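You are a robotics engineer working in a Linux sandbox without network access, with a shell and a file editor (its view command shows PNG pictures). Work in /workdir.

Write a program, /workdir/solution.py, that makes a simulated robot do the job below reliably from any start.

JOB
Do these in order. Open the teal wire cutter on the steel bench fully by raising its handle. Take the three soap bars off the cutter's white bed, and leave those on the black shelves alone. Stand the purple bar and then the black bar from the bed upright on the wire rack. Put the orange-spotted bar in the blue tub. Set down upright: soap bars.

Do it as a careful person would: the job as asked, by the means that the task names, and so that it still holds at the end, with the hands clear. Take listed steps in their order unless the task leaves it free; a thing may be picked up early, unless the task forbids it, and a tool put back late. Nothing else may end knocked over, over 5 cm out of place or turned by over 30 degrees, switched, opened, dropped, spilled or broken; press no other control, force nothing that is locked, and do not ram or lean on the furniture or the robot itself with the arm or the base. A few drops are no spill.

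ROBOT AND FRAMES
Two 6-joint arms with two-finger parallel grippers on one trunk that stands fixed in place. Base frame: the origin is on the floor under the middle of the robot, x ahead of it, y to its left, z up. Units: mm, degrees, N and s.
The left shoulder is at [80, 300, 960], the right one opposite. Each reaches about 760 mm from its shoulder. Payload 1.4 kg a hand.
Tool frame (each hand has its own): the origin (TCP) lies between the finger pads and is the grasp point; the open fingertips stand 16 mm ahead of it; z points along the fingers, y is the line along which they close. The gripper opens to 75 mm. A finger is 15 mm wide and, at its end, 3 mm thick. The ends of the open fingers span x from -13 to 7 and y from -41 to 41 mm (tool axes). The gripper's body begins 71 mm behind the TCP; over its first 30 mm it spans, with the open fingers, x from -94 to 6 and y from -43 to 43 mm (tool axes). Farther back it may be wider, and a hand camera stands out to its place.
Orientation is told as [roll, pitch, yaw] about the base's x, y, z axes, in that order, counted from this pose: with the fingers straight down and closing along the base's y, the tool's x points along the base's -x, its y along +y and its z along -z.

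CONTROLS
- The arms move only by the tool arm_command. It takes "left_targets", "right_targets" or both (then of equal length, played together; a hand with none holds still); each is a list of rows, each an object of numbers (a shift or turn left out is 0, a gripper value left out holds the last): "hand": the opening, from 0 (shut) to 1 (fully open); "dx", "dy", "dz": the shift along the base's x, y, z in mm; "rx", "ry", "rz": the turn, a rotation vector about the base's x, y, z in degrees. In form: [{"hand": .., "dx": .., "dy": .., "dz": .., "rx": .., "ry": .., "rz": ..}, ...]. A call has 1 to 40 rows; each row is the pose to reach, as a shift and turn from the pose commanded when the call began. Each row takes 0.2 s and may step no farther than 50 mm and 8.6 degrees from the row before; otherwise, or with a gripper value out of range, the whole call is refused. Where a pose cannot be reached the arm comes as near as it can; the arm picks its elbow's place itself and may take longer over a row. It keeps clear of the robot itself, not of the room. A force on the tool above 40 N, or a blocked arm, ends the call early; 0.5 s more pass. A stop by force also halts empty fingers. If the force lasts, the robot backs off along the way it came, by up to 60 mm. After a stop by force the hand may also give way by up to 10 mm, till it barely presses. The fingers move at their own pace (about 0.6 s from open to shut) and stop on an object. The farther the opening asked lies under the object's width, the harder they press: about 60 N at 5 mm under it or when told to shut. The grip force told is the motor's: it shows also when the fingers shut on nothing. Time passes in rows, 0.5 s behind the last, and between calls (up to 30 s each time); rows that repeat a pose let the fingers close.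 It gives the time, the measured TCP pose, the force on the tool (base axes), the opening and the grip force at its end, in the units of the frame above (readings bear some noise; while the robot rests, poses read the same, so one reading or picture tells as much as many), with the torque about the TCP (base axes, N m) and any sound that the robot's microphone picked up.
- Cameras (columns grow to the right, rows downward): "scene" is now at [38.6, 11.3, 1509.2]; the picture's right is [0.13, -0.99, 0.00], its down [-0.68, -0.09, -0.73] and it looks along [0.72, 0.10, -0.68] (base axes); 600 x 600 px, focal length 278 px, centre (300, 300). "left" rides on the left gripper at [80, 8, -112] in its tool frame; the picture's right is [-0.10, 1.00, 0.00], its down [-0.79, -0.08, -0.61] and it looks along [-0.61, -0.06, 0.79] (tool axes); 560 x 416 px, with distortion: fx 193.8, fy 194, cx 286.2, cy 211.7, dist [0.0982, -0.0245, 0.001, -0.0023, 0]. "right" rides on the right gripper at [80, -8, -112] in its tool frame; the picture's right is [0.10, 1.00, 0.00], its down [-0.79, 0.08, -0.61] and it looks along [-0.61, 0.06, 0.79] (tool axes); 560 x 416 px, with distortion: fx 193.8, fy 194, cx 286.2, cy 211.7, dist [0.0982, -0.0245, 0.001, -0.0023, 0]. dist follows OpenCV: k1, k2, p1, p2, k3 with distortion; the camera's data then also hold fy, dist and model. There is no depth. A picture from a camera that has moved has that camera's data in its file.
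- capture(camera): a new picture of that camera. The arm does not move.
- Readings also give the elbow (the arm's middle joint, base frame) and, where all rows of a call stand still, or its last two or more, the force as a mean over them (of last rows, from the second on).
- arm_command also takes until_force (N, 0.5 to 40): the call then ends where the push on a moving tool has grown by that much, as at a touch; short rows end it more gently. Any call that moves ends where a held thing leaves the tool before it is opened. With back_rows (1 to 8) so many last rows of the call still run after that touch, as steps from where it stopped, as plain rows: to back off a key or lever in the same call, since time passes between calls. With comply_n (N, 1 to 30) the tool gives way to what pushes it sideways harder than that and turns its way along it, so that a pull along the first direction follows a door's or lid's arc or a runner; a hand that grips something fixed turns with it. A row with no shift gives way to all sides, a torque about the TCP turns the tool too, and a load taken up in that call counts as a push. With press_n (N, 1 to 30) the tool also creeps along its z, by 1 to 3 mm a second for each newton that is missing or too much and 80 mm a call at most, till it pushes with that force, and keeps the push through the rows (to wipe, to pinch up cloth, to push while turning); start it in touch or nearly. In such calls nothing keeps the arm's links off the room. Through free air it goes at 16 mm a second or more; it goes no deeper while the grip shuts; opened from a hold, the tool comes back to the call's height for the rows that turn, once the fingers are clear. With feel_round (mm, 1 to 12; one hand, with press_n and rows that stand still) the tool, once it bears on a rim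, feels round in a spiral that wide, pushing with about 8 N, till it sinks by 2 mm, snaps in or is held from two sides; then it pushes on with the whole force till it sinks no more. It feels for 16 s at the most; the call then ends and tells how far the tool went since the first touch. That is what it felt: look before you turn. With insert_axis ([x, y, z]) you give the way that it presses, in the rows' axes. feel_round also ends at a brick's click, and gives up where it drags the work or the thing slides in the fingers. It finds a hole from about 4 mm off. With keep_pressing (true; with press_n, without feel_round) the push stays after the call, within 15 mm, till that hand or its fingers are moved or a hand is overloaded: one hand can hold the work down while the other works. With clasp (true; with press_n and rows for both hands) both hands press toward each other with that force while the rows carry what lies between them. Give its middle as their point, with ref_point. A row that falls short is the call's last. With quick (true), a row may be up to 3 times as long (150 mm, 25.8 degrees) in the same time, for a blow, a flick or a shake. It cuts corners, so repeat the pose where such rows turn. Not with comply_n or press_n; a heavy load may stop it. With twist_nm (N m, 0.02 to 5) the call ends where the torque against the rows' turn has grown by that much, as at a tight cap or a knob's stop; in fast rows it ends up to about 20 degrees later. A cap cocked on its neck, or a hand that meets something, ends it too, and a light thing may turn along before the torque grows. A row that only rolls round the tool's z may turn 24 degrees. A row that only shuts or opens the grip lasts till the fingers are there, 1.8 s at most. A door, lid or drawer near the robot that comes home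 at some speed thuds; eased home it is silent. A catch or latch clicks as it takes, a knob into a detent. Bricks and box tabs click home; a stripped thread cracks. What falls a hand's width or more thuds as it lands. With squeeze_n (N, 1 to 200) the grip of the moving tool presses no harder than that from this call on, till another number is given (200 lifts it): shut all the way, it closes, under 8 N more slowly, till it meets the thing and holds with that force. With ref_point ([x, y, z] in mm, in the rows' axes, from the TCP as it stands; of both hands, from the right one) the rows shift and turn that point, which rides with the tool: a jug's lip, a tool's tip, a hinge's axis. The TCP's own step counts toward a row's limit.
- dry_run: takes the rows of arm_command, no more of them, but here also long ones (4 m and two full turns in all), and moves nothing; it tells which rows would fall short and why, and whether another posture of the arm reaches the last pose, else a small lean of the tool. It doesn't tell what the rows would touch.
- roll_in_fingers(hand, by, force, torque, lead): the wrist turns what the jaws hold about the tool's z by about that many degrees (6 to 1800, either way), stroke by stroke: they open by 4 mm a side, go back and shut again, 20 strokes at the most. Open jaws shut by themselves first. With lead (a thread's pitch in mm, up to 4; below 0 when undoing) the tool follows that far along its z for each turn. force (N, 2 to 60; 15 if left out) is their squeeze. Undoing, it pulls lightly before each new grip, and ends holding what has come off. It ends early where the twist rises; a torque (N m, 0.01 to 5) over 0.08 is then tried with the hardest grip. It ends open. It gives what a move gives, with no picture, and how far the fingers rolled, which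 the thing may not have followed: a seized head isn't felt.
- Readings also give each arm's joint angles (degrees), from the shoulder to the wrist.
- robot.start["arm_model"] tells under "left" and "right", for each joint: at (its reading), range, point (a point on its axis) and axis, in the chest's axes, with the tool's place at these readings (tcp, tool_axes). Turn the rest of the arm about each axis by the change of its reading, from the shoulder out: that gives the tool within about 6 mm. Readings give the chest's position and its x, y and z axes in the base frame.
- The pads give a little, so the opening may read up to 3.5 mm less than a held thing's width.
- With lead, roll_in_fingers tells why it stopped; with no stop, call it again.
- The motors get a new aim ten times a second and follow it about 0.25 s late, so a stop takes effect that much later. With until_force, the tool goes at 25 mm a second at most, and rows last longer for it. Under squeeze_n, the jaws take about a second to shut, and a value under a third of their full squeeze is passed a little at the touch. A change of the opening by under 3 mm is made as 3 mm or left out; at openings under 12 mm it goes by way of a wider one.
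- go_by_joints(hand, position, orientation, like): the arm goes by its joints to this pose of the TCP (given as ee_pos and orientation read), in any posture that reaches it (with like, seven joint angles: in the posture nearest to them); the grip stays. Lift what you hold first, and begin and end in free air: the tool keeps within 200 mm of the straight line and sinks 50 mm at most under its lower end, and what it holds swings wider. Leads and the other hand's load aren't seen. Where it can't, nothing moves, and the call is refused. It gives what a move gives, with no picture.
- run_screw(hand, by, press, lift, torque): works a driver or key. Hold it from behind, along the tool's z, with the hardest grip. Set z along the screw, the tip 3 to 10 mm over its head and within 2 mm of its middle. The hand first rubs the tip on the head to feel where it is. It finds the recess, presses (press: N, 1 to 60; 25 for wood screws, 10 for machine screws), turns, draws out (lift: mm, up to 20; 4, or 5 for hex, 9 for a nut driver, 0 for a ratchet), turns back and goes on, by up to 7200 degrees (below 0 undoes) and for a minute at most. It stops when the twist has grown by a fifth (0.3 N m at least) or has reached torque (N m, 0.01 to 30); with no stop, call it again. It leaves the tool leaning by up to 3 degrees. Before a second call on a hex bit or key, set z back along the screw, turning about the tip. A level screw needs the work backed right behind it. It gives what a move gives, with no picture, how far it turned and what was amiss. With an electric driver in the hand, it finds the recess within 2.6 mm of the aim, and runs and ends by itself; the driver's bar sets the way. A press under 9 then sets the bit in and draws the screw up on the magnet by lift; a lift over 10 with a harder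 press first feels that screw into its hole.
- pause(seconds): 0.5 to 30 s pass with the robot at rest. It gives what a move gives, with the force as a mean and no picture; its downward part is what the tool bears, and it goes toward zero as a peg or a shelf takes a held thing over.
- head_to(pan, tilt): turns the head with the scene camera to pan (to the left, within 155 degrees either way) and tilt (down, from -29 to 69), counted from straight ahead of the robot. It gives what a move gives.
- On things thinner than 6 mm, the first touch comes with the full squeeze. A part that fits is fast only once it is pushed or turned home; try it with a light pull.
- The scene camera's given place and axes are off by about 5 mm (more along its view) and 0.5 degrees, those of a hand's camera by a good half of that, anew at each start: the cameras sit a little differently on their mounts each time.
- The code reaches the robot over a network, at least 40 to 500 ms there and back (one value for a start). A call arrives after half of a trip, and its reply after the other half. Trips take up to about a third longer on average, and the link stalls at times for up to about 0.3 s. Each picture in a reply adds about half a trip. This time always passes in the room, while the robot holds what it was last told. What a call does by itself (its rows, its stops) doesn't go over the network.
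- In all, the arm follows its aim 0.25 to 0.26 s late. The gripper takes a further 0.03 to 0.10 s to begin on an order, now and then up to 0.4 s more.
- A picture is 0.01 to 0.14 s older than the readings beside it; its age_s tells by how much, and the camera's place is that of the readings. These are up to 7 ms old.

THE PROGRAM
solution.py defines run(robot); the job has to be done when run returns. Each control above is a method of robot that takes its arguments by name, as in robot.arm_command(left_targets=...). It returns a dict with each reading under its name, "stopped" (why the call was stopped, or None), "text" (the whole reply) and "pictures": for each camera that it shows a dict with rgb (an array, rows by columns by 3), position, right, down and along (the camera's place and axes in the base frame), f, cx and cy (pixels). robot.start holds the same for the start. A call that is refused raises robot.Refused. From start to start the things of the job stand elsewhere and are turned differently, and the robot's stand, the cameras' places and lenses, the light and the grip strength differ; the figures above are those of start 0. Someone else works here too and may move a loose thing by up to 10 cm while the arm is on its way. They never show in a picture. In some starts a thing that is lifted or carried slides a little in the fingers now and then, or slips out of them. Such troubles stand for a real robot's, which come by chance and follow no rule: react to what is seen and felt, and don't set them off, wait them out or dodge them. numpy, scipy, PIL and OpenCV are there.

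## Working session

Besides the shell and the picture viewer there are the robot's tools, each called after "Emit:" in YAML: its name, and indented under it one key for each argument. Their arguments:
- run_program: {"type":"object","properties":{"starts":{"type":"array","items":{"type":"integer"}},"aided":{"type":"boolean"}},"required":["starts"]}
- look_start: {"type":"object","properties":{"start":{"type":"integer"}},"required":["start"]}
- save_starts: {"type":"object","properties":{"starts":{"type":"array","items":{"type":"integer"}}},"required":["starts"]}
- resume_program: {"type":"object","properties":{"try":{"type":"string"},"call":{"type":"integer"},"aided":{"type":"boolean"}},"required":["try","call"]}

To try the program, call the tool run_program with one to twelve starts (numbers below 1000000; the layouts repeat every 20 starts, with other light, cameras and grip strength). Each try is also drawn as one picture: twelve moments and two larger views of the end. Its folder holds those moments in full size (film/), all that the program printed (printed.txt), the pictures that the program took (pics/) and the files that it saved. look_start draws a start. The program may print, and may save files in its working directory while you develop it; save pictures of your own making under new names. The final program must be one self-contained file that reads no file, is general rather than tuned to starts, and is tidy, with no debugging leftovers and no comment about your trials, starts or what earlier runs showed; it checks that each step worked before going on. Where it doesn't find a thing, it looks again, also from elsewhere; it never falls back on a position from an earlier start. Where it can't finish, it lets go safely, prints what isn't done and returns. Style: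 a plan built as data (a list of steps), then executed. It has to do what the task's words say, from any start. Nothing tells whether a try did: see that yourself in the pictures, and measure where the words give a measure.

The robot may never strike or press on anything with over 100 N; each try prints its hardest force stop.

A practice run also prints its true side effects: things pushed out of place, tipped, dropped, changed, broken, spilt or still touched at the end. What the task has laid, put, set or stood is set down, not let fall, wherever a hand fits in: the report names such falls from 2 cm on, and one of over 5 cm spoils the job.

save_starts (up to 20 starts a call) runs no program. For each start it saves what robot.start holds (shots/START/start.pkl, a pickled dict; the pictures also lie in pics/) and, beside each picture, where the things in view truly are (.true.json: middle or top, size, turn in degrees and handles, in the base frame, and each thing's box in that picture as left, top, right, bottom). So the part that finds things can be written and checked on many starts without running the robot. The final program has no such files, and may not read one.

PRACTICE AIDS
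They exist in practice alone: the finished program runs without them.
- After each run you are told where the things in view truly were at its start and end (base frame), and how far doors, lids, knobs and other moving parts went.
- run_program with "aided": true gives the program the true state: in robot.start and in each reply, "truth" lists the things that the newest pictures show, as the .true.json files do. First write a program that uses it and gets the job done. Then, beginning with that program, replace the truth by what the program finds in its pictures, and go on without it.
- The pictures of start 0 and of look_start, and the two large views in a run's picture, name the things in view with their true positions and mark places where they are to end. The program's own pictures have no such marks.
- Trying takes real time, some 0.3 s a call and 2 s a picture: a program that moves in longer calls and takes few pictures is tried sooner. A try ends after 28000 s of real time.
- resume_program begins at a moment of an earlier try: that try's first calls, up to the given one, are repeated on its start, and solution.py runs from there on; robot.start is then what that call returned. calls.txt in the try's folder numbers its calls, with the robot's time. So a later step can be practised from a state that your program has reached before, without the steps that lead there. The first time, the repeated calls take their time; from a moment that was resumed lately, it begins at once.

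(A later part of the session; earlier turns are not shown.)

```bash
cd /workdir && cat src/a_geom.py src/b_view.py
```

```text
"""Open the soap cutter, stand two of its bars on the rack and the third in the tub.

Lengths are in mm, angles in degrees, and poses are 4 x 4 matrices in the base frame.
"""
import contextlib
import copy
import itertools
import math
from collections import Counter, namedtuple
from functools import partial

import cv2
import numpy as np
from scipy.spatial.transform import Rotation

HANDS = ("left", "right")
COLOURS, PLACES = ("purple", "black", "orange"), ("tub", "rack")
UP = np.array([0.0, 0.0, 1.0])


class Trouble(Exception):
    """A step did not go as planned."""


# ---------------------------------------------------------------- poses and boxes

def frame(at=(0, 0, 0), axes=None):
    at = np.asarray(at, float)
    axes = np.eye(3) if axes is None else np.asarray(axes, float)
    pose = np.zeros(np.broadcast_shapes(at.shape[:-1], axes.shape[:-2]) + (4, 4))
    pose[..., :3, :3], pose[..., :3, 3], pose[..., 3, 3] = axes, at, 1
    return pose


def turn(vector):
    """The pose that turns by a rotation vector."""
    vector = np.radians(np.array(vector, float))
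    axes = Rotation.from_rotvec(vector.reshape(-1, 3)).as_matrix()
    return frame(axes=axes.reshape(vector.shape[:-1] + (3, 3)))


def about(axis, angle):
    return turn(np.multiply.outer(angle, np.eye(3)["xyz".index(axis)]))


def turn_between(a, b):
    """The rotation vector, in base axes, that takes pose a's axes to pose b's."""
    return np.degrees(Rotation.from_matrix(b[..., :3, :3] @ np.swapaxes(a[..., :3, :3], -1, -2)).as_rotvec())


def origin(pose):
    return pose[..., :3, 3]


def apply(pose, points):
    points = np.asarray(points, float)
    if points.ndim == 1:
        return pose[..., :3, :3] @ points + origin(pose)
    return points @ np.swapaxes(pose[..., :3, :3], -1, -2) + origin(pose)[..., None, :]


def shifted(pose, by):
    return frame(by) @ pose


def heading(pose):
    return np.degrees(np.arctan2(pose[..., 1, 0], pose[..., 0, 0]))


def norm(vectors):
    return np.linalg.norm(vectors, axis=-1)


def distance(a, b):
    return norm(origin(a) - origin(b))


def grid(*axes):
    return np.stack(np.meshgrid(*axes, indexing="ij"), -1).reshape(-1, len(axes)).astype(float)


def span(reach, step):
    """Evenly spaced values from -reach to reach, with 0 among them."""
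    return np.arange(-(reach // step), reach // step + 0.5) * step


FINGERS_DOWN = frame(axes=np.diag([-1.0, 1.0, -1.0]))


def tool_pose(at, yaw, tilt, spin=0):
    """A tool that leans forward by tilt from straight down, then spins about its fingers."""
    return frame(at) @ about("z", yaw) @ about("y", -np.asarray(tilt, float)) @ FINGERS_DOWN @ about("z", spin)


Box = namedtuple("Box", "pose half kind")
CORNERS = grid((-1, 1), (-1, 1), (-1, 1))


def box(pose, low, high, kind):
    low, high = np.array(low, float), np.array(high, float)
    return Box(pose @ frame((low + high) / 2), np.abs(high - low) / 2, kind)


def stack(boxes):
    return np.array([b.pose for b in boxes]), np.array([b.half for b in boxes])


def gap(boxes, points):
    """Each point's distance to the nearest box."""
    flat = points.reshape(-1, 3).astype(np.float32)
    nearest = np.full(len(flat), np.inf, np.float32)
    for b in boxes:
        local = (flat - origin(b.pose).astype(np.float32)) @ b.pose[:3, :3].astype(np.float32)
        beyond = np.maximum(np.abs(local) - b.half.astype(np.float32), 0)
        nearest = np.minimum(nearest, np.einsum("ij,ij->i", beyond, beyond))
    return np.sqrt(nearest).reshape(points.shape[:-1])


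def cast(boxes, eye, rays):
    """The box that each ray meets first (-1 for none), and how far away."""
    first, depth = np.full(len(rays), -1), np.full(len(rays), np.inf)
    for n, b in enumerate(boxes):
        start = (eye - origin(b.pose)) @ b.pose[:3, :3]
        way = (rays @ b.pose[:3, :3]).T + 1e-12
        a, c = ((-b.half - start)[:, None] / way, (b.half - start)[:, None] / way)
        enter, leave = np.minimum(a, c).max(0), np.maximum(a, c).min(0)
        hit = (enter <= leave) & (enter > 0) & (enter < depth)
        first[hit], depth[hit] = n, enter[hit]
    return first, depth


# ---------------------------------------------------------------- shapes of the things

BENCH_TOP = 890.0
BENCH_FRONT = -335.0                     # from the cutter's hinge
BED_TOP, HINGE_HEIGHT = 33.0, 41.0
HANDLE = np.array([-244.4, 0.0, 68.2])   # from the hinge, with the cutter shut
BED_MIDDLE, BED_HALF = np.array([-74.5, 0.0, BED_TOP]), np.array([55.5, 181.0])
ARCH = [(0, 10), (0, 80), (-12, 122), (-45, 155), (-90, 166), (-135, 155), (-168, 122), (-180, 80), (-180, 10)]
BAR_HALF = np.array([31.5, 14.0, 41.0])
RACK_HALF, RACK_TOP, RACK_WIRES = np.array([125.0, 55.0]), 22.0, 7
TUB_HALF, TUB_RIM, TUB_FLOOR, TUB_SLANT = 75.0, 80.0, 4.0, 4.0


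def hinge(cutter, angle):
    return cutter @ frame((0, 0, HINGE_HEIGHT)) @ about("y", angle)


def cutter_boxes(cutter, angle):
    """The cutter, from the point of the bench under the middle of its hinge."""
    lid = hinge(cutter, angle)
    parts = [
        box(cutter, (-138, -175, 7), (-113, 175, 22), "teal"),
        box(cutter, (-130, -181, 23), (-19, 181, BED_TOP), "white"),
        box(cutter, (-138, -181, 23), (-130, 181, 63.5), "white"),
        box(lid, (-12, -187, -12), (12, 187, 12), "teal"),
        box(lid, (-192, -182, -12), (-168, 182, 12), "teal"),
        box(lid, HANDLE - (7, 174, 7), HANDLE + (7, 174, 7), "handle"),
        box(lid, (-220, -148, 12), (-170, 158, 26), "pegs"),
        box(lid, (-186, -142, -22), (-174, 153, -12), "wires"),
        box(lid, (-174, -138, -20), (-12, 149, -13), "wires"),
    ]
    for side in (-1, 1):
        parts += [
            box(cutter, (-258, side * 162.5, 6), (10, side * 187.5, 22), "teal"),
            box(cutter, (-265, side * 162.5, 4), (-258, side * 187.5, 22), "foot"),
            box(cutter, (-186, side * 167, 22), (-174, side * 183, 27), "foot"),
            box(lid, (-238, side * 161, 61.7), (-190, side * 174, 74.7), "teal"),
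        ]
        for (x0, z0), (x1, z1) in zip(ARCH, ARCH[1:]):
            piece = lid @ frame((x0, side * 167, z0)) @ about("y", -math.degrees(math.atan2(z1 - z0, x1 - x0)))
            parts.append(box(piece, (0, -11, -11), (math.hypot(x1 - x0, z1 - z0), 11, 11), "arch"))
    return parts


def tub_boxes(tub):
    rims = [tub @ about("z", a) @ frame((TUB_HALF, 0, TUB_RIM)) @ about("y", TUB_SLANT) for a in (0, 90, 180, 270)]
    inner = TUB_HALF - 7
    return ([box(rim, (-4, -inner, -TUB_RIM), (0, inner, 0), "tub") for rim in rims]
            + [box(tub, (-inner, -inner, 0), (inner, inner, TUB_FLOOR), "floor")])


def rack_box(rack):
    return box(rack, (*-RACK_HALF, 0), (*RACK_HALF, RACK_TOP), "rack")


STANCES = {"upright": np.eye(4), "flat": about("x", -90) @ about("y", 90), "on edge": about("y", 90)}


def bar_pose(x, y, support, yaw, stance="upright"):
    """A bar at rest. Its x runs along its width and its z to its top, which points to yaw where it lies."""
    lie = STANCES[stance]
    height = np.abs(lie[2, :3]) @ BAR_HALF
    return frame(np.stack(np.broadcast_arrays(x, y, support + height), -1)) @ about("z", yaw) @ lie


def bar_foot(bar):
    return origin(bar)[..., 2] - np.abs(bar[..., 2, :3]) @ BAR_HALF


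def is_upright(bar):
    return bar[2, 2] > 0.9


# ---------------------------------------------------------------- pictures

FINGER_HULL = np.array([(2, 0, 19), (2, 3, 19), (-8, 0, 17), (-8, 3, 17), (-22, 0, 6), (-57, 0, -40), (-57, 0, -68),
                        (-57, 27, -68), (3, 0, -68), (3, 27, -68), (0, 27, -42)], float)
PALM_HULLS = [grid((-60, 6), (-43, 43), (-92, -62)), grid((-60, -14), (-30, 30), (-150, -90))]
BALL = apply(turn(grid((0, 60, 120), (0,), (0,))), about("z", np.arange(0, 360, 30))[:, :3, 0]).reshape(-1, 3)
EDGES = np.array([(i, j) for i in range(8) for j in range(i) if bin(i ^ j).count("1") == 1])


def blur(image, sigma):
    return cv2.GaussianBlur(np.asarray(image, np.float32), (0, 0), sigma)


def ramp(values, low, high):
    return np.clip((values - low) / (high - low), 0, 1)


def disc(radius):
    return cv2.getStructuringElement(cv2.MORPH_ELLIPSE, (2 * max(round(radius), 1) + 1,) * 2)


def sample(image, pixels):
    """The image at these positions, and 0 beyond its border."""
    flat = pixels.reshape(-1, 2).astype(np.float32)
    padded = np.concatenate([flat, np.zeros((-len(flat) % 2000 + 2000, 2), np.float32)]).reshape(-1, 2000, 2)
    values = cv2.remap(np.asarray(image, np.float32), padded, None, cv2.INTER_LINEAR)
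    return values.reshape((-1,) + image.shape[2:])[:len(flat)].reshape(pixels.shape[:-1] + image.shape[2:])


class View:
    """A picture without distortion, the pose of its camera, and which of its pixels are free of the robot."""

    def __init__(self, picture):
        self.f, self.centre = picture["f"], np.array([picture["cx"], picture["cy"]], float)
        u, _, v = np.linalg.svd(np.array([picture["right"], picture["down"], picture["along"]], float).T)
        self.pose = self.told = frame(picture["position"], u @ v)
        self.rgb = np.asarray(picture["rgb"], np.float32)
        self.free = np.ones(self.rgb.shape[:2], np.float32)
        self.close = "dist" in picture
        if self.close:
            lens, pinhole = (np.array([[self.f, 0, self.centre[0]], [0, fy, self.centre[1]], [0, 0, 1]])
                             for fy in (picture["fy"], self.f))
            maps = cv2.initUndistortRectifyMap(lens, np.array(picture["dist"], float), None, pinhole,
                                               self.free.shape[::-1], cv2.CV_32FC1)
            self.rgb = cv2.remap(self.rgb, *maps, cv2.INTER_LINEAR, borderMode=cv2.BORDER_REPLICATE)
            self.free = cv2.remap(self.free, *maps, cv2.INTER_NEAREST)
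        logs = np.log(blur(self.rgb, 0.7) + 12)
        tints = logs[..., (0, 2)] - logs[..., 1:2]
        self.red, self.blue = np.moveaxis(tints - np.median(tints[self.free > 0], 0), -1, 0)
        self.light = logs.mean(-1)
        self.news = np.ones_like(self.free)   # how much each pixel may show something that was moved

    def project(self, points, pose=None):
        local = apply(np.linalg.inv(self.pose if pose is None else pose), points)
        return self.f * local[..., :2] / np.maximum(local[..., 2:], 1) + self.centre

    def rays(self, pixels):
        local = np.concatenate([(pixels - self.centre) / self.f, np.ones(pixels.shape[:-1] + (1,))], -1)
        return (local / norm(local)[..., None]) @ self.pose[:3, :3].T

    def on_plane(self, pixels, height):
        rays = self.rays(pixels)
        return origin(self.pose) + rays * (height - self.pose[2, 3]) / np.minimum(rays[..., 2:], -1e-3)

    def mask(self, hulls, grow=1, pose=None):
        """The pixels that these convex solids cover."""
        covered = np.zeros(self.free.shape, np.uint8)
        for hull in hulls:
            pixels = np.clip(self.project(hull, pose), -5000, 5000)
            cv2.fillConvexPoly(covered, cv2.convexHull(np.round(pixels).astype(np.int32)), 1)
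        return cv2.dilate(covered, disc(grow)) > 0

    def hide_gripper(self, tool, opening):
        finger = FINGER_HULL + (0, opening / 2, 0)
        self.free[self.mask([finger, finger * (1, -1, 1)] + PALM_HULLS, 6, np.linalg.inv(tool) @ self.told)] = 0

    def hide_balls(self, centres, radii):
        depths = apply(np.linalg.inv(self.pose), centres)[:, 2]
        self.free[self.mask([c + r * BALL for c, r, d in zip(centres, radii, depths) if d > 2 * r], 3)] = 0

    def hide_box(self, pose, half):
        self.free[self.mask([apply(pose, CORNERS * half)], 2)] = 0

    def depths(self, boxes):
        """How far each pixel's ray goes before it meets a box."""
        depths = np.full(self.free.shape, 9999, np.float32)
        for b in boxes:
            rows, columns = np.nonzero(self.mask([apply(b.pose, CORNERS * b.half)], 1))
            reached = cast([b], origin(self.pose), self.rays(np.stack([columns, rows], -1)))[1]
            depths[rows, columns] = np.minimum(depths[rows, columns], reached)
        return depths

    def change_from(self, earlier):
        """How much each pixel differs from an earlier view from the same place."""
        steps = np.dstack([self.light - earlier.light, 2 * (self.red - earlier.red), 2 * (self.blue - earlier.blue)])
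        return np.maximum(ramp(blur(norm(steps - np.median(steps, (0, 1))), 1), 0.06, 0.13), 1 - earlier.free)

    def neutral(self):
        return ramp(np.hypot(self.red, self.blue), 0.16, 0.08)

    def smooth(self):
        return cv2.medianBlur(self.light, 5)

    def soap(self, colour, scale):
        """How much each pixel looks like part of the bar of this colour, at so many pixels to the mm."""
        if colour == "purple":
            marks = ramp(self.red + self.blue, 0.03, 0.1) * ramp(self.red, -0.01, 0.03)
        elif colour == "orange":
            marks = ramp(-self.blue, 0.05, 0.13) * ramp(self.red, -0.03, 0.01)
        else:
            around = cv2.morphologyEx(self.smooth(), cv2.MORPH_CLOSE, np.ones((2 * round(45 * scale) + 1,) * 2))
            veins = blur(np.abs(self.light - blur(self.light, 4.5 * scale)), 4.5 * scale)
            marks = ramp(around - self.smooth(), 0.1, 0.35) * ramp(veins, 0.012, 0.03) * self.neutral()
            marks = cv2.morphologyEx(marks * self.news, cv2.MORPH_OPEN, disc(2.5 * scale))
        return cv2.morphologyEx(np.minimum(marks, self.news), cv2.MORPH_CLOSE, disc(9 * scale))

    def teal(self):
        return ramp(-self.red, 0.12, 0.36) * ramp(-self.red * 0.45 - self.blue, -0.02, 0.08) * ramp(self.blue - self.red * 0.6, 0, 0.08)

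    def tub_blue(self):
        return ramp(self.blue - self.red, 0.16, 0.28) * ramp(self.blue + self.red * 0.4, -0.02, 0.04) * ramp(-self.red, 0.02, 0.1)


def climb(score, centre, spread, rounds=8, count=1200, seeds=None):
    """The parameters that score best, by drawing ever closer round the best so far. Also gives their score.

    score(parameters, fineness) rates many at once; fineness grows from 0 to 1.
    """
    random = np.random.default_rng(0)
    spread = np.asarray(spread, float)
    drawn = centre + spread * random.normal(size=(3 * count, len(spread))) if seeds is None else seeds
    for fineness in np.r_[np.linspace(0, 1, rounds - 2), 1, 1]:
        scores = score(drawn, fineness)
        order = np.argsort(-scores)[:count // 30]
        best, top = drawn[order], scores[order[0]]
        scatter = np.cov(best.T) * 0.6 + np.diag((spread * (0.012 + 0.1 * (1 - fineness))) ** 2)
        steps = random.multivariate_normal(0 * spread, scatter, count) * random.uniform(0.2, 1.4, (count, 1))
        drawn = np.concatenate([best, best[random.integers(len(best), size=count)] + steps])
    return best[0], top


LOOKS = {"teal": "teal", "handle": "teal", "arch": "teal", "tub": "blue", "floor": "blue", "white": "white", "foot": "black",
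         "purple": "purple", "black": "black", "orange": "orange"}


class Outline:
    """The edges at which boxes should stand out in a picture, and how well the picture shows an edge beside each."""

    def __init__(self, view, boxes, reach, kinds):
        solid = [b for b in boxes if b.kind in LOOKS]
        eye, found = origin(view.pose), []
        for n, b in enumerate(solid):
            for start, end in apply(b.pose, CORNERS * b.half)[EDGES] if b.kind in kinds else ():
                count = math.ceil(norm(end - start) / 6)
                way = (end - start) / count
                found += [[n, *(start + (k + 0.5) * way), *way] for k in range(count)]
        parts, points, ways = np.split(np.array(found), (1, 4), axis=1)
        pixels = view.project(points)
        along = view.project(points + ways) - pixels
        lengths = norm(along) + 1e-9
        along /= lengths[:, None]
        across = along[:, ::-1] * (1, -1)
        sides = np.array([cast(solid, eye, view.rays(pixels + step * across))[0] for step in (-1.2, 1.2)])
        looks = np.array([LOOKS[b.kind] for b in solid] + ["other"])[sides]
        keep = (looks[0] != looks[1]) & (sides == parts.T).any(0) & (sample(view.free, pixels) > 0.9)
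        keep &= (cast(solid, eye, view.rays(pixels))[1] > norm(points - eye) - 2) & ((points - eye) @ view.pose[:3, 2] > 30)
        self.points, self.pixels, self.across, self.reach = points[keep], pixels[keep], across[keep], reach
        self.parts, self.weights = [solid[int(n)] for n in parts[keep, 0]], np.minimum(lengths[keep], 8)
        self.profiles = self.profile(view, along[keep], looks[:, keep]) if keep.any() else None
        self.blurred = {}

    def profile(self, view, along, looks):
        """For each point, in half pixels across its edge: how sharp a step lies there, and with the right colours."""
        lines = (self.pixels[:, None, None] + span(self.reach + 3, 0.5)[:, None, None] * self.across[:, None, None]
                 + np.array([-3, -1, 1, 3])[:, None] * along[:, None, None])
        tones = sample(np.dstack([view.light / 0.3, view.red / 0.16, view.blue / 0.16]), lines).mean(2)
        step = norm(tones[:, 8:-4] - tones[:, 4:-8]).astype(np.float32)
        sharp = np.tanh(1.5 * step) * (step / (cv2.dilate(step, np.ones((1, 9))) + 1e-3)) ** 4
        hues = sample(np.dstack([view.teal(), view.tub_blue()]), lines).mean(2)
        wanted = np.stack([(looks[0] == hue) * 1.0 - (looks[1] == hue) for hue in ("teal", "blue")], -1)
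        agreement = np.clip(2 * ((hues[:, :-12] - hues[:, 12:]) * wanted[:, None]).sum(-1), -1 / 3, 1)
        fits = sharp * np.where(wanted.any(1)[:, None], 0.25 + 0.75 * agreement, 0.7)
        free = cv2.erode(sample(view.free, lines).min(2), np.ones((1, 13)))[:, 6:-6]
        return np.where(free > 0.9, fits, 0.15).astype(np.float32)

    def score(self, pixels, slack):
        """How well the points fit at these places, from 0 to 1, allowing them some pixels of slack."""
        if slack not in self.blurred:
            wide = cv2.dilate(self.profiles, np.ones((1, 2 * round(slack) + 1)))
            self.blurred[slack] = cv2.GaussianBlur(wide, (8 * math.ceil(slack) + 1, 1), 1.2 * slack)
        off = np.einsum("...ij,ij->...i", pixels - self.pixels, self.across)
        fits = sample(self.blurred[slack], np.stack([2 * (off + self.reach), 0 * off + np.arange(len(self.pixels))], -1))
        return fits @ self.weights / self.weights.sum()


Fit = namedtuple("Fit", "values quality length")
Sighting = namedtuple("Sighting", "pose worth")
UNSEEN = Sighting(None, 0.0)


def align(view, scene, kinds, start, doubt, reach, expected=None, stiffness=0.002):
    """Adjust values until the outline of a scene lies on the edges of the picture. None if too little is in view.

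    scene(values) gives the camera's pose and the boxes, also for many rows of values at once. The search
    goes a few times doubt round start, and up to reach pixels; straying from expected costs a little.
    """
    values, expected = np.array(start, float), np.array(start if expected is None else expected, float)
    for share in (1, 0.5, 0.2):
        view.pose, boxes = scene(values)
        edges = Outline(view, boxes, max(round(share * reach), 5), kinds)
        if len(edges.points) < 8:
            return None
        owners = np.array([[b is part for b in boxes].index(True) for part in edges.parts])
        local = np.array([apply(np.linalg.inv(b.pose), p) for b, p in zip(edges.parts, edges.points)])

        def score(drawn, fineness):
            camera, moved = scene(drawn)
            points = np.empty((len(drawn), len(local), 3))
            for n in np.unique(owners):
                points[:, owners == n] = apply(moved[n].pose, local[owners == n])
            slack = max(share * reach / 9, 1.2) ** (1 - fineness) * 0.8 ** fineness
            return edges.score(view.project(points, camera), slack) - stiffness * (((drawn - expected) / doubt) ** 2).sum(1)

        values, quality = climb(score, values, share * np.asarray(doubt), 9, 90 * len(values) + 300)
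    view.pose = scene(values)[0]
    return Fit(values, quality, edges.weights.sum())


# ---------------------------------------------------------------- finding the cutter

CUTTER_KINDS = ("teal", "handle", "white", "foot")


def nudged(pose, change):
    """A pose shifted and turned in its own axes by the six numbers of each change."""
    return pose @ frame(change[..., :3]) @ turn(change[..., 3:6])


def standing(parameters):
    """Poses on the bench from x, y and yaw."""
    x, y, yaw = np.moveaxis(parameters[..., :3], -1, 0)
    return frame(np.stack([x, y, 0 * x + BENCH_TOP], -1)) @ about("z", yaw)


def rough_cutter(view, known):
    """The cutter's x, y, yaw and opening angle that put the most of its teal beams on teal."""
    teal = view.teal() * view.free
    if teal.sum() < 200:
        return None
    middle = view.on_plane(np.array(cv2.minMaxLoc(blur(teal, 70))[3], float), BENCH_TOP + 130)
    fixed = [((-136, -160, 14), (-136, 160, 14)), ((0, -170, 50), (0, 170, 50))]
    fixed += [((-250, side, 16), (-150, side, 16)) for side in (-175, 175)]
    lid = [((-180, -175, 0), (-180, 175, 0)), (HANDLE - (0, 170, 0), HANDLE + (0, 170, 0))]
    lid += [((x0, side, z0), (x1, side, z1)) for (x0, z0), (x1, z1) in zip(ARCH, ARCH[1:]) for side in (-167, 167)]
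    beams = [np.linspace(a, b, 2 + int(math.dist(a, b) / 22))[1:] for a, b in fixed + lid]
    swings = np.concatenate([np.full(len(beam), n >= len(fixed)) for n, beam in enumerate(beams)])
    points = np.concatenate(beams) + np.outer(swings, HINGE_HEIGHT * UP)

    def score(drawn, fineness):
        sigma = 3.5 - 2.3 * fineness
        covered = np.minimum(sample(blur(teal, sigma), view.project(place_cutter(points, swings, drawn))) * sigma, 1)
        return covered[:, swings].mean(1) + covered[:, ~swings].mean(1) - (np.abs(drawn[:, 3] - 44) > 48)

    seeds = grid(middle[0] + 40 + span(156, 12), middle[1] + span(84, 12), span(32, 8), np.arange(6, 90, 8))
    if known is not None:
        seeds = np.vstack([seeds, grid(known[0, 3] + span(6, 3), known[1, 3] + span(6, 3), [heading(known)], range(0, 90, 2))])
    return climb(score, None, (20, 20, 8, 10), 7, 1800, seeds)[0]


def place_cutter(points, swings, parameters):
    """Points of the shut cutter, some of which swing with the lid, for each x, y, yaw and opening angle."""
    cutter = standing(parameters)
    lid = hinge(cutter, parameters[..., 3]) @ frame(-HINGE_HEIGHT * UP)
    return np.where(swings[:, None], apply(lid, points), apply(cutter, points))


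CAMERA_DOUBT = (4, 4, 7, 0.45, 0.45, 0.45)
JOINT_DOUBT = np.array([0.8, 1.3, 1.7, 2.2, 2.5, 2.5])


def find_cutter(view, known):
    """A sighting of the cutter, and its opening angle. Corrects the pose of the scene camera on the way."""
    def scene(values):
        return nudged(view.told, values[..., 4:]), cutter_boxes(standing(values), values[..., 3])

    guess = rough_cutter(view, known)
    fit = None if guess is None else align(view, scene, CUTTER_KINDS, np.r_[guess, np.zeros(6)], (12, 10, 3, 4, *CAMERA_DOUBT), 10, stiffness=0.004)
    return (Sighting(standing(fit.values), fit.quality), fit.values[3]) if fit else (UNSEEN, None)


def find_hand(view, arm, tool, boxes, kinds):
    """The offsets of an arm's joints from their readings, going by known things in its hand's picture."""
    mount = np.linalg.inv(tool) @ view.told
    return align(view, lambda offsets: (arm.bent(tool, offsets) @ mount, boxes), kinds,
                 arm.offsets, JOINT_DOUBT, 45, 0.8 * arm.offsets, 0.003)
```

```bash
cd /workdir && cat src/b_wfind.py src/c_arm.py
```

```text
# ---------------------------------------------------------------- finding the loose things

FACE = grid((-0.75, -0.25, 0.25, 0.75), (-0.75, -0.25, 0.25, 0.75))
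FACES = np.array([np.insert(FACE, axis, 1, axis=1) for axis in range(3)])
WORK_DEPTH = 100.0   # how far behind the hinge things are looked for


def face_points(poses, half, eye):
    """Points on the three faces of a box that are turned to an eye, given in the box's own axes."""
    return apply(poses, (FACES * half * np.sign(eye)[:, None, None]).reshape(len(poses), -1, 3))


def face_areas(half, eye):
    """The area that each of those points stands for, as seen from the eye."""
    return np.repeat(np.maximum(np.abs(eye) - half, 0) / norm(eye)[:, None] * 4 * np.prod(half) / half / len(FACE), len(FACE), 1)


def covering(view, colour, depths, half, poses):
    """For a box in each pose: how much of the colour it covers, less other pixels, in square mm seen face on."""
    eye = apply(np.linalg.inv(poses), origin(view.pose))
    points, areas = face_points(poses, half, eye), face_areas(half, eye)
    pixels = view.project(points)
    in_view = (sample(depths, pixels) > norm(points - origin(view.pose)) - 3) * sample(view.free, pixels)
    return (areas * in_view * (sample(colour, pixels) - 0.35)).sum(1)


def blobs(view, colour, size, height, count):
    """Where on a level the most of a colour lies, for some patches about this many pixels wide."""
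    smooth = blur(colour * view.free, size / 2)
    rows, columns = np.nonzero(smooth == cv2.dilate(smooth, np.ones((2 * round(size) + 1,) * 2)))
    best = np.argsort(-smooth[rows, columns])[:count]
    return view.on_plane(np.stack([columns[best], rows[best]], -1).astype(float), height)[:, :2]


def scale_at(view, point):
    return view.f / norm(point - origin(view.pose))


def level(view, height):
    """For each pixel, the point at this height that it shows."""
    return view.on_plane(np.dstack(np.indices(view.free.shape)[::-1]), height)


def on_bench(view, bench, height):
    """The pixels that show the front part of the bench at this height."""
    x, y, _ = np.moveaxis(apply(np.linalg.inv(bench.cutter), level(view, height)), -1, 0)
    return (x > BENCH_FRONT) & (x < WORK_DEPTH + 50) & (np.abs(y) < 750)


def find_tub(view, bench, scale):
    """The tub, by its colour and then its outline. Where it was seen before wins over a place that is hardly better."""
    blue, height = view.tub_blue(), BENCH_TOP + TUB_RIM / 2
    half, lift = np.array([TUB_HALF - 4, TUB_HALF - 4, TUB_RIM / 2]), frame(UP * TUB_RIM / 2)
    depths = view.depths([b for b in cutter_boxes(bench.cutter, bench.angle) if b.kind in LOOKS])
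    x, y = blobs(view, blue * on_bench(view, bench, height), 100 * scale, height, 1)[0]
    seeds = grid(x + span(64, 8), y + span(64, 8), range(0, 90, 10))
    rough, area = climb(lambda drawn, _: covering(view, blue, depths, half, standing(drawn) @ lift), None, (8, 8, 8), 5, 600, seeds)
    best = trace_tub(view, bench, standing(rough), scale) if area > 2000 else UNSEEN
    kept = trace_tub(view, bench, bench.places["tub"], scale) if "tub" in bench.places else UNSEEN
    return kept if kept.worth > 0.85 * best.worth else best


def trace_tub(view, bench, tub, scale):
    """The sighting of the tub whose outline fits best, close to a pose."""
    others = [b for b in bench.things() if b.kind not in ("tub", "floor")]
    fit = align(view, lambda values: (view.pose, tub_boxes(standing(values)) + others), ("tub",),
                (*tub[:2, 3], heading(tub)), (8, 8, 6), 24 * scale)
    return Sighting(standing(fit.values), fit.quality) if fit and fit.length > 300 * scale else UNSEEN


def find_crumbs(view, tub):
    """The points of the tub, in its own frame, at which something lies on its floor."""
    boxes = tub_boxes(tub)
    floor = (view.depths(boxes[-1:]) < view.depths(boxes[:-1])) & (view.free > 0)
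    floor = cv2.erode(floor.astype(np.uint8), np.ones((3, 3))) > 0
    warmth = view.red - view.blue
    marks = floor & (warmth > np.median(warmth[floor]) + 0.14)
    _, _, sizes, middles = cv2.connectedComponentsWithStats(marks.astype(np.uint8))
    return apply(np.linalg.inv(tub), view.on_plane(middles[1:][sizes[1:, cv2.CC_STAT_AREA] > 3], BENCH_TOP + TUB_FLOOR + 2))


def find_rack(view, bench, scale):
    """The rack, by its pattern of thin lines. Where it was seen before wins over a place that is hardly better."""
    height = BENCH_TOP + RACK_TOP
    others = [apply(b.pose, CORNERS * b.half) for b in bench.things() if b.kind != "rack"]
    clear = on_bench(view, bench, height) & ~view.mask(others, 2) & (view.free > 0)
    ridges = ramp(np.abs(view.light - view.smooth()), 0.015, 0.08) * cv2.erode(view.neutral(), np.ones((3, 3))) * clear
    lengthwise, across = np.linspace(-1, 1, 25), np.linspace(-1, 1, 13)
    wires = np.linspace(-1, 1, RACK_WIRES)
    between = np.linspace(-1, 1, RACK_WIRES + 1) * RACK_WIRES / (RACK_WIRES - 1)
    patterns = [np.insert(np.vstack([grid(lengthwise, lines), grid((-end, end), across)]) * RACK_HALF, 2, RACK_TOP - 1.5, axis=1)
                for lines, end in ((wires, 1), (between, 1.08), ((-1.3, 1.3), 1.14))]

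    def score(drawn, fineness):
        marks = blur(np.dstack([ridges, clear]), 8 * scale * (1 - fineness) + 0.3)
        on, off, outside = (sample(marks, view.project(apply(standing(drawn), p))).mean(1) for p in patterns)
        return on[:, 0] + 0.1 * (1 - on[:, 1]) - 0.5 * fineness * off[:, 0] - 0.7 * outside[:, 0]

    seeds = np.vstack([grid(x + span(90, 15), y + span(90, 15), range(0, 180, 12))
                       for x, y in blobs(view, ridges, 70 * scale, height, 4)])
    values, worth = climb(score, None, (15, 15, 8), 9, 1200, seeds)
    if "rack" in bench.places:
        rack = bench.places["rack"]
        kept = climb(lambda drawn, _: score(drawn, 1), np.r_[rack[:2, 3], heading(rack)], (3, 3, 1), 4, 300)
        values, worth = kept if kept[1] > 0.8 * worth else (values, worth)
    return Sighting(standing(values), worth)


class BarMatcher:
    """Rates poses of one bar in a picture, from 0 to 1: by the steps at its edges and the colour of its faces."""

    MIDDLES = CORNERS[EDGES].mean(1)
    POINTS = np.linspace(*np.swapaxes(np.minimum(CORNERS[EDGES] * BAR_HALF, BAR_HALF - 2 * UP), 0, 1), 13, axis=1)[:, 1::2]

    def __init__(self, view, colour, others, near):
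        self.view, self.scale = view, scale_at(view, near)
        self.soap = view.soap(colour, self.scale)
        self.depths = np.where(view.free > 0, view.depths([b for b in others if b.kind in LOOKS]), 0)
        self.tones = np.dstack([view.light / 0.25, view.red / 0.05, view.blue / 0.05])
        self.blurred = {}

    def __call__(self, poses, fineness):
        in_view, coloured = self.faces(poses)
        return self.edges(poses, fineness) * np.sqrt(ramp(in_view, 0.15, 0.55) * ramp(coloured, 0.05, 0.6))

    def shown(self, points):
        pixels = self.view.project(points)
        return pixels, sample(self.depths, pixels.round()) > norm(points - origin(self.view.pose)) - 3

    def faces(self, poses):
        """The share of the bar that is in view, and the share of that which has its colour."""
        eye = apply(np.linalg.inv(poses), origin(self.view.pose))
        pixels, shown = self.shown(face_points(poses, BAR_HALF, eye))
        areas = face_areas(BAR_HALF, eye) + 1e-6
        seen = (areas * shown).sum(1)
        return seen / areas.sum(1) * (norm(eye) > 70), (areas * shown * sample(self.soap, pixels)).sum(1) / (seen + 100)

    def edges(self, poses, fineness):
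        """How well the bar's edges lie on steps in the picture that have its colour on their inner side only."""
        reach = max(7 * self.scale, 1.1) ** (1 - fineness) * max(0.7 * self.scale, 1.1) ** fineness
        if reach not in self.blurred:
            self.blurred[reach] = blur(self.tones, 0.5 * reach)
        eye = apply(np.linalg.inv(poses), origin(self.view.pose))
        facing = (self.MIDDLES * eye[:, None] - BAR_HALF) / norm(eye)[:, None, None]
        less, more = np.moveaxis(np.sort(facing - 9 * (self.MIDDLES == 0), -1)[..., 1:], -1, 0)
        pixels, shown = self.shown(apply(poses, self.POINTS.reshape(-1, 3)).reshape(-1, *self.POINTS.shape))
        along = pixels[:, :, -1] - pixels[:, :, 0]
        out = along[..., ::-1] * (1, -1) / (norm(along)[..., None] + 1e-6)
        out = (out * np.sign((out * (pixels[:, :, 0] - pixels.mean((1, 2))[:, None])).sum(-1, keepdims=True)))[:, :, None]
        steps = sample(self.blurred[reach], pixels + reach * out) - sample(self.blurred[reach], pixels - reach * out)
        steps = norm(steps[:, :, :-2] + steps[:, :, 1:-1] + steps[:, :, 2:])[:, :, (0, 0, 1, 2, 3, 3)] / 3
        inside, outside = (sample(self.soap, pixels + side * max(4 * self.scale, reach + 0.5) * out) for side in (-1, 1))
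        credit = steps / (steps + 1) * (0.6 + 0.4 * inside) * (1 - 0.4 * outside * (less <= 0)[..., None])
        lengths = (norm(along) * np.where(less > 0, 0.8 * ramp(less, 0.03, 0.2), more > 0))[..., None] * shown / 6
        return (lengths * credit).sum((1, 2)) / (lengths.sum((1, 2)) + 40 * self.scale)

    def trace(self, bar, doubt):
        """The best sighting close to a pose, given the doubt in its x, y, z and yaw."""
        def score(drawn, fineness):
            return self(moved(bar, drawn), fineness) - 0.006 * ((drawn / doubt) ** 2).sum(1)

        values, worth = climb(score, np.zeros(4), doubt, 8, 600)
        return Sighting(moved(bar, values), worth)

    def straightness(self, bar):
        """How straight, from 0 to 1, the edge of the bar's broad face looks at the end that is taken for its top."""
        side = np.sign(apply(np.linalg.inv(bar), origin(self.view.pose))[1])
        along, out = span(BAR_HALF[0] - 4, 2), span(9, 0.5)
        points = grid(along, (side * BAR_HALF[1],), BAR_HALF[2] + out).reshape(len(along), len(out), 3)
        strip = sample(blur(self.tones, 0.5 * self.scale), self.view.project(apply(bar, points)))
        steps = strip[:, 3:] - strip[:, :-3]
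        lines = grid(span(7, 0.5), span(0.12, 0.02)) @ [0 * along + 1, along]
        columns = np.clip(np.round(2 * lines + (len(out) - 4) / 2).astype(int), 0, len(out) - 4)
        return norm(steps[np.arange(len(along)), columns].mean(1)).max() / (norm(steps).max(1).mean() + 0.1)

    def wavy_end_up(self, bar):
        """The pose, turned end over end if need be, whose top is the bar's wavy end."""
        return min(bar, bar @ about("y", 180), key=self.straightness)

    def search(self, bench, centre, reach, as_cut=False):
        """For each stance, the best sighting of the bar at rest within reach of a point; the best of them first.

        As cut, it stands upright on the bed, more or less in line with the wires.
        """
        height = BENCH_TOP + 50
        within = (norm((level(self.view, height) - centre)[..., :2]) < reach + 40) & on_bench(self.view, bench, height) & (self.depths > 0)
        seeds = np.vstack([grid(x + span(48, 8), y + span(40, 8), range(0, 180, 20))
                           for x, y in blobs(self.view, self.soap * within, 35 * self.scale, height, 3)])
        found = []
        for stance in ["upright"] if as_cut else STANCES:
            def resting(values):
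                return bar_pose(*values.T[:2], bench.support(values)[1], values.T[2], stance)

            def score(drawn, fineness):
                poses = resting(drawn)
                local = np.linalg.inv(bench.cutter) @ poses
                likely = (local[:, 0, 3] > BENCH_FRONT) & (local[:, 0, 3] < WORK_DEPTH)
                if as_cut:
                    likely = (bench.support(drawn)[0] == "bed") * (1 - 0.1 * np.abs(local[:, 1, 0]))
                return self(poses, fineness) * likely - 0.03 * (norm(drawn[:, :2] - centre[:2]) / reach) ** 2

            values, worth = climb(score, None, (8, 8, 15), 7, 900, seeds)
            found.append(Sighting(resting(values), worth))
        return sorted(found, key=lambda sighting: -sighting.worth)


def moved(pose, values):
    """A pose shifted along the base axes and turned about the upright, by the four numbers of each row."""
    return frame(origin(pose) + values[..., :3]) @ about("z", values[..., 3]) @ frame(axes=pose[:3, :3])


class Marbling:
    """The pattern on the face that a bar turns to a camera, by which it is known again in later pictures."""

    def __init__(self, matcher, bar):
        eye = apply(np.linalg.inv(bar), origin(matcher.view.pose))
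        axis = np.argmax(np.abs(eye) / BAR_HALF)
        points = grid(*[[math.copysign(half, eye[n])] if n == axis else span(half - 4, 2) for n, half in enumerate(BAR_HALF)])
        pixels, shown = matcher.shown(apply(bar, points))
        self.points, self.marks = points[shown], sample(self.marks_in(matcher), pixels[shown])

    @staticmethod
    def marks_in(matcher):
        tones = matcher.tones * (1, 0.4, 0.4)
        return np.tanh(4 * (blur(tones, 0.9 * matcher.scale) - blur(tones, 2.7 * matcher.scale)))

    def find(self, view, tool, colour, held):
        """The pose in the tool of the bar between the fingers, which may have slid and tipped from the given one."""
        matcher = BarMatcher(view, colour, [], origin(tool))
        marks, axes = self.marks_in(matcher), tool[:3, :3]

        def slid(values):
            down = np.multiply.outer(values[..., 3], -UP @ axes * (1, 0, 1))
            return frame(origin(held) + values[..., :3] + down) @ about("y", values[..., 4]) @ frame(axes=held[:3, :3])

        def score(drawn, fineness):
            poses = tool @ slid(drawn)
            seen = sample(marks, view.project(apply(poses, self.points))).reshape(len(poses), -1)
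            likeness = seen @ self.marks.ravel() / (norm(seen) * norm(self.marks.ravel()) + 1e-6)
            return likeness + 0.3 * matcher(poses, fineness) - 0.03 * ((drawn / (7, 2, 7, 60, 7)) ** 2).sum(1)

        values, worth = climb(score, None, (3, 1, 3, 3, 4), 6, 450, grid(span(5, 5), (0,), span(5, 5), range(-6, 54, 2), span(24, 6)))
        return Sighting(slid(values), worth)


# ---------------------------------------------------------------- the arms

FULL_OPENING = 75.0
OUT_OF_REACH = "out of reach"
FINGER_BALLS = np.array([(-3, 2, 13, 5), (-12, 2, 6, 6), (-2, 3, 0, 6), (-20, 3, -4, 8), (-4, 6, -14, 9),
                         (-30, 5, -18, 10), (-8, 10, -30, 13), (-42, 8, -36, 14), (-10, 13, -55, 15),
                         (-44, 13, -57, 15)], float)
HAND_BALLS = np.array([(x, y, -86, 17) for x in (-79, -44, -9) for y in (-28, 0, 28)]
                      + [(-44, 0, -115, 33), (-44, 0, -145, 33), (-75, 0, -166, 38),
                         (80, 0, -112, 19), (45, 0, -115, 8), (15, 0, -118, 8)], float)
JOINT_FRICTION = np.array([0.2, 0.68, 0.62, 0.58, 0.38, 0.3])   # how far each joint trails its command
JOINT_GIVE = np.array([1.1, 1.1, 6.0]) / 1000                   # how far a bar bends them, per mm of lever
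STRAIGHTEST_ELBOW = 5.0
SLIDE_ROOM = 15.0                                               # kept free under a carried bar
FOLDED = (-15, 92, 80, 0, 0)
BAR_BALLS = grid(np.linspace(-1, 1, 4), (-1, 1), np.linspace(-1, 1, 5)) * (BAR_HALF - 2)


class Arm:
    """Kinematics and bulk of one arm. A posture is (yaw, shoulder, elbow, pitch, swing, spin) in degrees."""

    def __init__(self, model, chest):
        point, axis = np.array(model["point"]) + chest, np.array(model["axis"])
        tool = frame(np.array(model["tcp"]) + chest, np.array(model["tool_axes"]).T)
        fingers = tool[:3, 2]
        wrist = point[6] + fingers * ((point[5] - point[6]) @ fingers)
        self.base = np.array([point[0, 0], point[0, 1], point[1, 2]])
        self.side = np.sign(self.base[1])
        self.lead = norm(point[1] - self.base)
        self.upper, self.fore = norm(point[3] - point[1]), norm(point[4] - point[3])
        self.link = norm(wrist - point[4])
        self.wrist = apply(np.linalg.inv(tool), wrist)
        real = [0, 1, 3, 4, 5, 6]
        sign = np.sign([axis[0, 2], 1, 1, 1, axis[5] @ tool[:3, 0], axis[6] @ fingers])
        travel = (np.array(model["range"]) - np.array(model["at"])[:, None])[real]
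        ends = self.solve(tool)[0][:, None] + sign[:, None] * travel
        self.limits = ends.min(1), ends.max(1)
        self.offsets = np.zeros(6)   # what the joints truly stand at, beyond their readings

    @property
    def low(self):
        return self.limits[0] + self.offsets

    @property
    def high(self):
        return self.limits[1] + self.offsets

    def solve(self, tool):
        """The posture for a tool pose, and the length of arm to spare."""
        wrist = apply(tool, self.wrist) - self.base
        yaw = np.arctan2(wrist[..., 1], wrist[..., 0])
        out = np.stack([np.cos(yaw), np.sin(yaw), 0 * yaw], -1)
        x, z = tool[..., :3, 0], tool[..., :3, 2]
        pitch = (np.arctan2((z * out).sum(-1), z[..., 2]) + 1) % (2 * np.pi) - 1
        link = out * np.sin(pitch)[..., None] + UP * np.cos(pitch)[..., None]
        far = norm(wrist[..., :2]) - self.lead - self.link * np.sin(pitch)
        high = wrist[..., 2] - self.link * np.cos(pitch)
        length = np.hypot(far, high)
        elbow = np.arccos(np.clip((length ** 2 - self.upper ** 2 - self.fore ** 2) / (2 * self.upper * self.fore), -1, 1))
        shoulder = np.arctan2(far, high) - np.arctan2(self.fore * np.sin(elbow), self.upper + self.fore * np.cos(elbow))
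        pin = np.cross(np.cross(UP, out), link)
        swing = np.arctan2((np.cross(link, z) * pin).sum(-1), (link * z).sum(-1))
        spin = np.arctan2((np.cross(pin, x) * z).sum(-1), (pin * x).sum(-1))
        posture = np.stack([yaw, shoulder, elbow, pitch - shoulder - elbow, swing, spin], -1)
        return np.degrees(posture), self.upper + self.fore - length

    def margin(self, tool):
        """How far a pose is from being out of reach, in degrees of a joint or mm of length."""
        posture, spare = self.solve(tool)
        joints = np.minimum(posture - self.low, self.high - posture)
        return np.minimum(np.minimum(joints.min(-1), spare), 70 - np.abs(posture[..., 4]))

    def joints(self, posture):
        """Shoulder, elbow, wrist pitch joint and wrist centre."""
        q = np.radians(posture)
        out = np.stack([np.cos(q[..., 0]), np.sin(q[..., 0]), 0 * q[..., 0]], -1)
        points = [self.base + self.lead * out]
        for length, lean in zip((self.upper, self.fore, self.link), np.moveaxis(np.cumsum(q[..., 1:4], -1), -1, 0)):
            points.append(points[-1] + length * (out * np.sin(lean)[..., None] + UP * np.cos(lean)[..., None]))
        return points

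    def forward(self, posture):
        q = np.moveaxis(np.asarray(posture, float), -1, 0)
        axes = about("z", q[0]) @ about("y", q[1] + q[2] + q[3]) @ about("x", q[4]) @ about("z", q[5])
        return frame(self.joints(posture)[3]) @ axes @ frame(-self.wrist)

    def bent(self, tool, offsets):
        """Where a tool pose goes when these angles are added to the joints."""
        posture = self.solve(tool)[0]
        return self.forward(posture + offsets) @ np.linalg.inv(self.forward(posture)) @ tool

    def balls(self, tool, opening):
        """Centres and radii of balls that fill the arm and its hand."""
        finger = FINGER_BALLS + (0, opening / 2, 0, 0)
        hand = np.vstack([finger, finger * (1, -1, 1, 1), HAND_BALLS])
        shoulder, elbow, pitch, wrist = self.joints(self.solve(tool)[0])
        links = [(wrist, 36), ((wrist + pitch) / 2, 40)]
        links += [(pitch + (elbow - pitch) * t, 42) for t in np.linspace(0, 1, 7)]
        links += [(elbow + (shoulder - elbow) * t, 50) for t in np.linspace(0, 1, 6)]
        centres = np.concatenate([apply(tool, hand[:, :3]), np.stack([c for c, _ in links], -2)], -2)
        return centres, np.r_[hand[:, 3], [r for _, r in links]]

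    def clearance(self, tool, boxes, opening=FULL_OPENING, held=None):
        """The least gap between the arm, with a bar held at this pose in the tool, and the boxes."""
        centres, radii = self.balls(tool, opening)
        least = (gap([b for b in boxes if b.kind != "brink"], centres) - radii).min(-1)
        if held is not None:
            for drop in (0, SLIDE_ROOM):
                least = np.minimum(least, gap(boxes, apply(tool @ held, BAR_BALLS) - drop * UP).min(-1) - 2)
        return least

    def rest(self):
        """Folded and turned outward, out of the scene camera's way."""
        return self.forward(np.array([self.side * 80.0, *FOLDED]))

    def fold(self, tool):
        """Tool poses that draw the hand in before they turn the arm to its rest."""
        posture = self.solve(tool)[0]
        return self.sweep(np.array([posture, [posture[0], *FOLDED], self.solve(self.rest())[0]]))

    def sweep(self, postures):
        """Tool poses along straight lines in joint space."""
        legs = [np.linspace(a, b, 2 + int(np.abs(b - a).max() / 2))[1:] for a, b in zip(postures, postures[1:])]
        return self.forward(np.concatenate([postures[:1]] + legs))

    def route(self, start, goal, boxes, opening=FULL_OPENING, held=None):
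        """Tool poses from start to goal that keep well clear of the boxes, and low with a bar; or None."""
        ends = np.array([start, goal])
        at_ends, best, least = self.clearance(ends, boxes, opening, held), None, np.inf
        for line in self.detours(ends, partial(self.clearance, boxes=boxes, opening=opening, held=held)):
            way = self.sweep(np.array(line))
            price = norm(np.diff(line, axis=0)).sum() / 10 + (held is not None) * origin(way)[:, 2].max() / 6
            if price < least:
                room, from_ends = self.clearance(way, boxes, opening, held), norm(origin(way)[:, None] - origin(ends))
                needed, wanted = (np.minimum(most, (at_ends - 3 + rise * from_ends).min(1)) for most, rise in ((5, 0.1), (36, 0.35)))
                price += (wanted - room).max(initial=0) ** 2 / (8 if held is None else 25)
                if price < least and (room >= needed).all():
                    best, least = np.concatenate([way[:-1], goal[None]]), price
        return best

    def detours(self, ends, clearance):
        """Chains of postures between two tool poses: the direct one, and some by way of free places."""
        a, b = np.clip(self.solve(ends)[0], self.low + 1, self.high - 1)
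        random = np.random.default_rng(0)
        spread = random.normal(size=(700, 6)) * (12, 22, 22, 22, 12, 8) * random.uniform(0.1, 1.3, (700, 1))
        vias = np.clip(a + (b - a) * random.uniform(0, 1, (700, 1)) + spread, self.low + 4, self.high - 4)
        vias = vias[self.margin(self.forward(vias)) > 3]
        vias = vias[np.argsort(norm(vias - a) + norm(vias - b))]
        room = clearance(self.forward(vias))
        folded = [[end[0], *FOLDED] for end in (a, b)]
        lines = [[a, b], [a, folded[0], b], [a, folded[1], b], [a, *folded, b]]
        for free in (vias[room > 34], vias[room > 12]):
            lines += [[a, via, b] for via in [*free[:20], *free[20::8]]]
            lines += [[a, one, two, b] for one, two in zip(*(free[np.argsort(norm(free - end))][:20] for end in (a, b)))]
        return lines


def straight(*poses):
    """Tool poses along straight lines through the given ones."""
    way = [poses[0][None]]
    for a, b in zip(poses, poses[1:]):
        vector = turn_between(a, b)
        t = np.linspace(0, 1, 2 + int(max(norm(origin(b) - origin(a)) / 8, norm(vector) / 3)))[1:, None]
        way.append(frame(origin(a) + t * (origin(b) - origin(a))) @ turn(t * vector) @ frame(axes=a[:3, :3]))
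    return np.concatenate(way)


Hold = namedtuple("Hold", "hand colour pose width borne")   # a bar in the fingers, with its pose in the tool


class Body:
    """The robot and its latest readings. A hand's aim is where it should be; what is sent leads that a little."""

    def __init__(self, robot):
        self.robot, self.reading = robot, robot.start
        chest = np.array(robot.start["chest position"], float)
        self.arms = {hand: Arm(robot.start["arm_model"][hand], chest) for hand in HANDS}
        self.drag = {hand: np.zeros(6) for hand in HANDS}
        self.hold = None
        self.aim = {hand: self.pose(hand) for hand in HANDS}
        self.sent = dict(self.aim)

    def read_pose(self, hand):
        axes = Rotation.from_euler("xyz", self.reading[hand + "_orientation"], degrees=True).as_matrix()
        return frame(self.reading[hand + "_ee_pos"], axes) @ FINGERS_DOWN

    def pose(self, hand):
        return self.arms[hand].bent(self.read_pose(hand), self.arms[hand].offsets)

    def calibrate(self, hand, offsets):
        """Take the joints to stand at these offsets from their readings."""
        before = self.pose(hand)
        self.arms[hand].offsets = offsets
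        self.aim[hand] = self.pose(hand) @ np.linalg.inv(before) @ self.aim[hand]

    def lag(self, hand):
        return origin(self.pose(hand)) - origin(self.aim[hand])

    def opening(self, hand):
        return self.reading[hand + "_grip_width"]

    def holds(self, hand):
        return self.hold is not None and self.hold.hand == hand

    def lead(self, hand, poses):
        """What to command for the hand to follow these poses, given the joints' friction and a bar's weight."""
        arm = self.arms[hand]
        tools = np.concatenate([self.aim[hand][None], poses])
        postures = arm.solve(tools)[0]
        for n, step in enumerate(np.diff(postures, axis=0), 1):
            self.drag[hand] = np.clip(self.drag[hand] + np.clip(step / 0.3, -1, 1), -1, 1)
            postures[n] += JOINT_FRICTION * self.drag[hand]
        if self.holds(hand) and not self.hold.borne:
            levers = np.stack([norm((origin(tools) - joint)[:, :2]) for joint in arm.joints(postures)[:3]], -1)
            postures[:, 1:4] -= JOINT_GIVE * levers
        postures = np.clip(postures[1:], arm.low + 1, arm.high - 1) - arm.offsets
        postures[:, 2] = np.maximum(postures[:, 2], STRAIGHTEST_ELBOW)
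        return arm.forward(postures)

    def send(self, hand, poses, opening=None, **options):
        """Play poses as rows of one call. Returns why it was cut short, or None."""
        commands, sent = self.lead(hand, poses), self.sent[hand]
        steps = np.hstack([origin(commands) - origin(sent), turn_between(sent, commands)])
        strides = np.diff(steps, axis=0, prepend=0)
        splits = np.ceil(np.maximum(norm(strides[:, :3]) / 49, norm(strides[:, 3:]) / 8.4) + 1e-6).astype(int)
        steps = np.cumsum(np.repeat(strides / splits[:, None], splits, axis=0), axis=0)
        rows = [dict(zip(("dx", "dy", "dz", "rx", "ry", "rz"), step.tolist())) for step in steps]
        if opening is not None:
            rows = [dict(row, hand=float(opening / FULL_OPENING)) for row in rows]
        self.reading = self.robot.arm_command(**{hand + "_targets": rows}, **options)
        short = any(key.startswith(hand + " hand out of reach") for key in self.reading)
        cut = self.reading["stopped"] or (OUT_OF_REACH if short else None)
        self.aim[hand], self.sent[hand] = (self.pose(hand), self.read_pose(hand)) if cut else (poses[-1], commands[-1])
        return cut

    def follow(self, hand, way, pace, **options):
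        """Go along a way at up to pace mm a row, easing in and out."""
        way = np.concatenate([self.aim[hand][None], way[1:]])
        turns = turn_between(way[:-1], way[1:])
        effort = np.maximum(norm(np.diff(origin(way), axis=0)) / pace, norm(turns) / min(7, 0.3 * pace))
        marks = np.r_[0, np.cumsum(effort + 1e-6)]
        count = math.ceil(marks[-1] + 1.5)
        ramp = np.minimum(np.minimum(np.arange(count) + 1, count - np.arange(count)) / 2, 1)
        at = np.interp(np.cumsum(ramp) / ramp.sum() * marks[-1], marks, np.arange(len(way)))
        leg = np.minimum(at.astype(int), len(way) - 2)
        t = (at - leg)[:, None]
        poses = (frame(origin(way[leg]) * (1 - t) + origin(way[leg + 1]) * t) @ turn(t * turns[leg])
                 @ frame(axes=way[leg, :3, :3]))
        for part in np.array_split(poses, math.ceil(count / 20)):
            cut = self.send(hand, part, **options)
            if cut:
                return cut
        return None

    def line(self, hand, *poses, pace=12, **options):
        return self.follow(hand, straight(self.aim[hand], *poses), pace, **options)

    def grip(self, hand, opening, **options):
        self.reading = self.robot.arm_command(**{hand + "_targets": [{"hand": float(opening / FULL_OPENING)}] * 2}, **options)

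    def trim(self, hand, share=0.7):
        """In free air: take a share of the gap between aim and reading as a lasting offset."""
        lag, twist = share * self.lag(hand), turn(share * turn_between(self.aim[hand], self.pose(hand)))
        for poses in (self.aim, self.sent):
            poses[hand] = frame(origin(poses[hand]) + lag) @ twist @ frame(axes=poses[hand][:3, :3])
```

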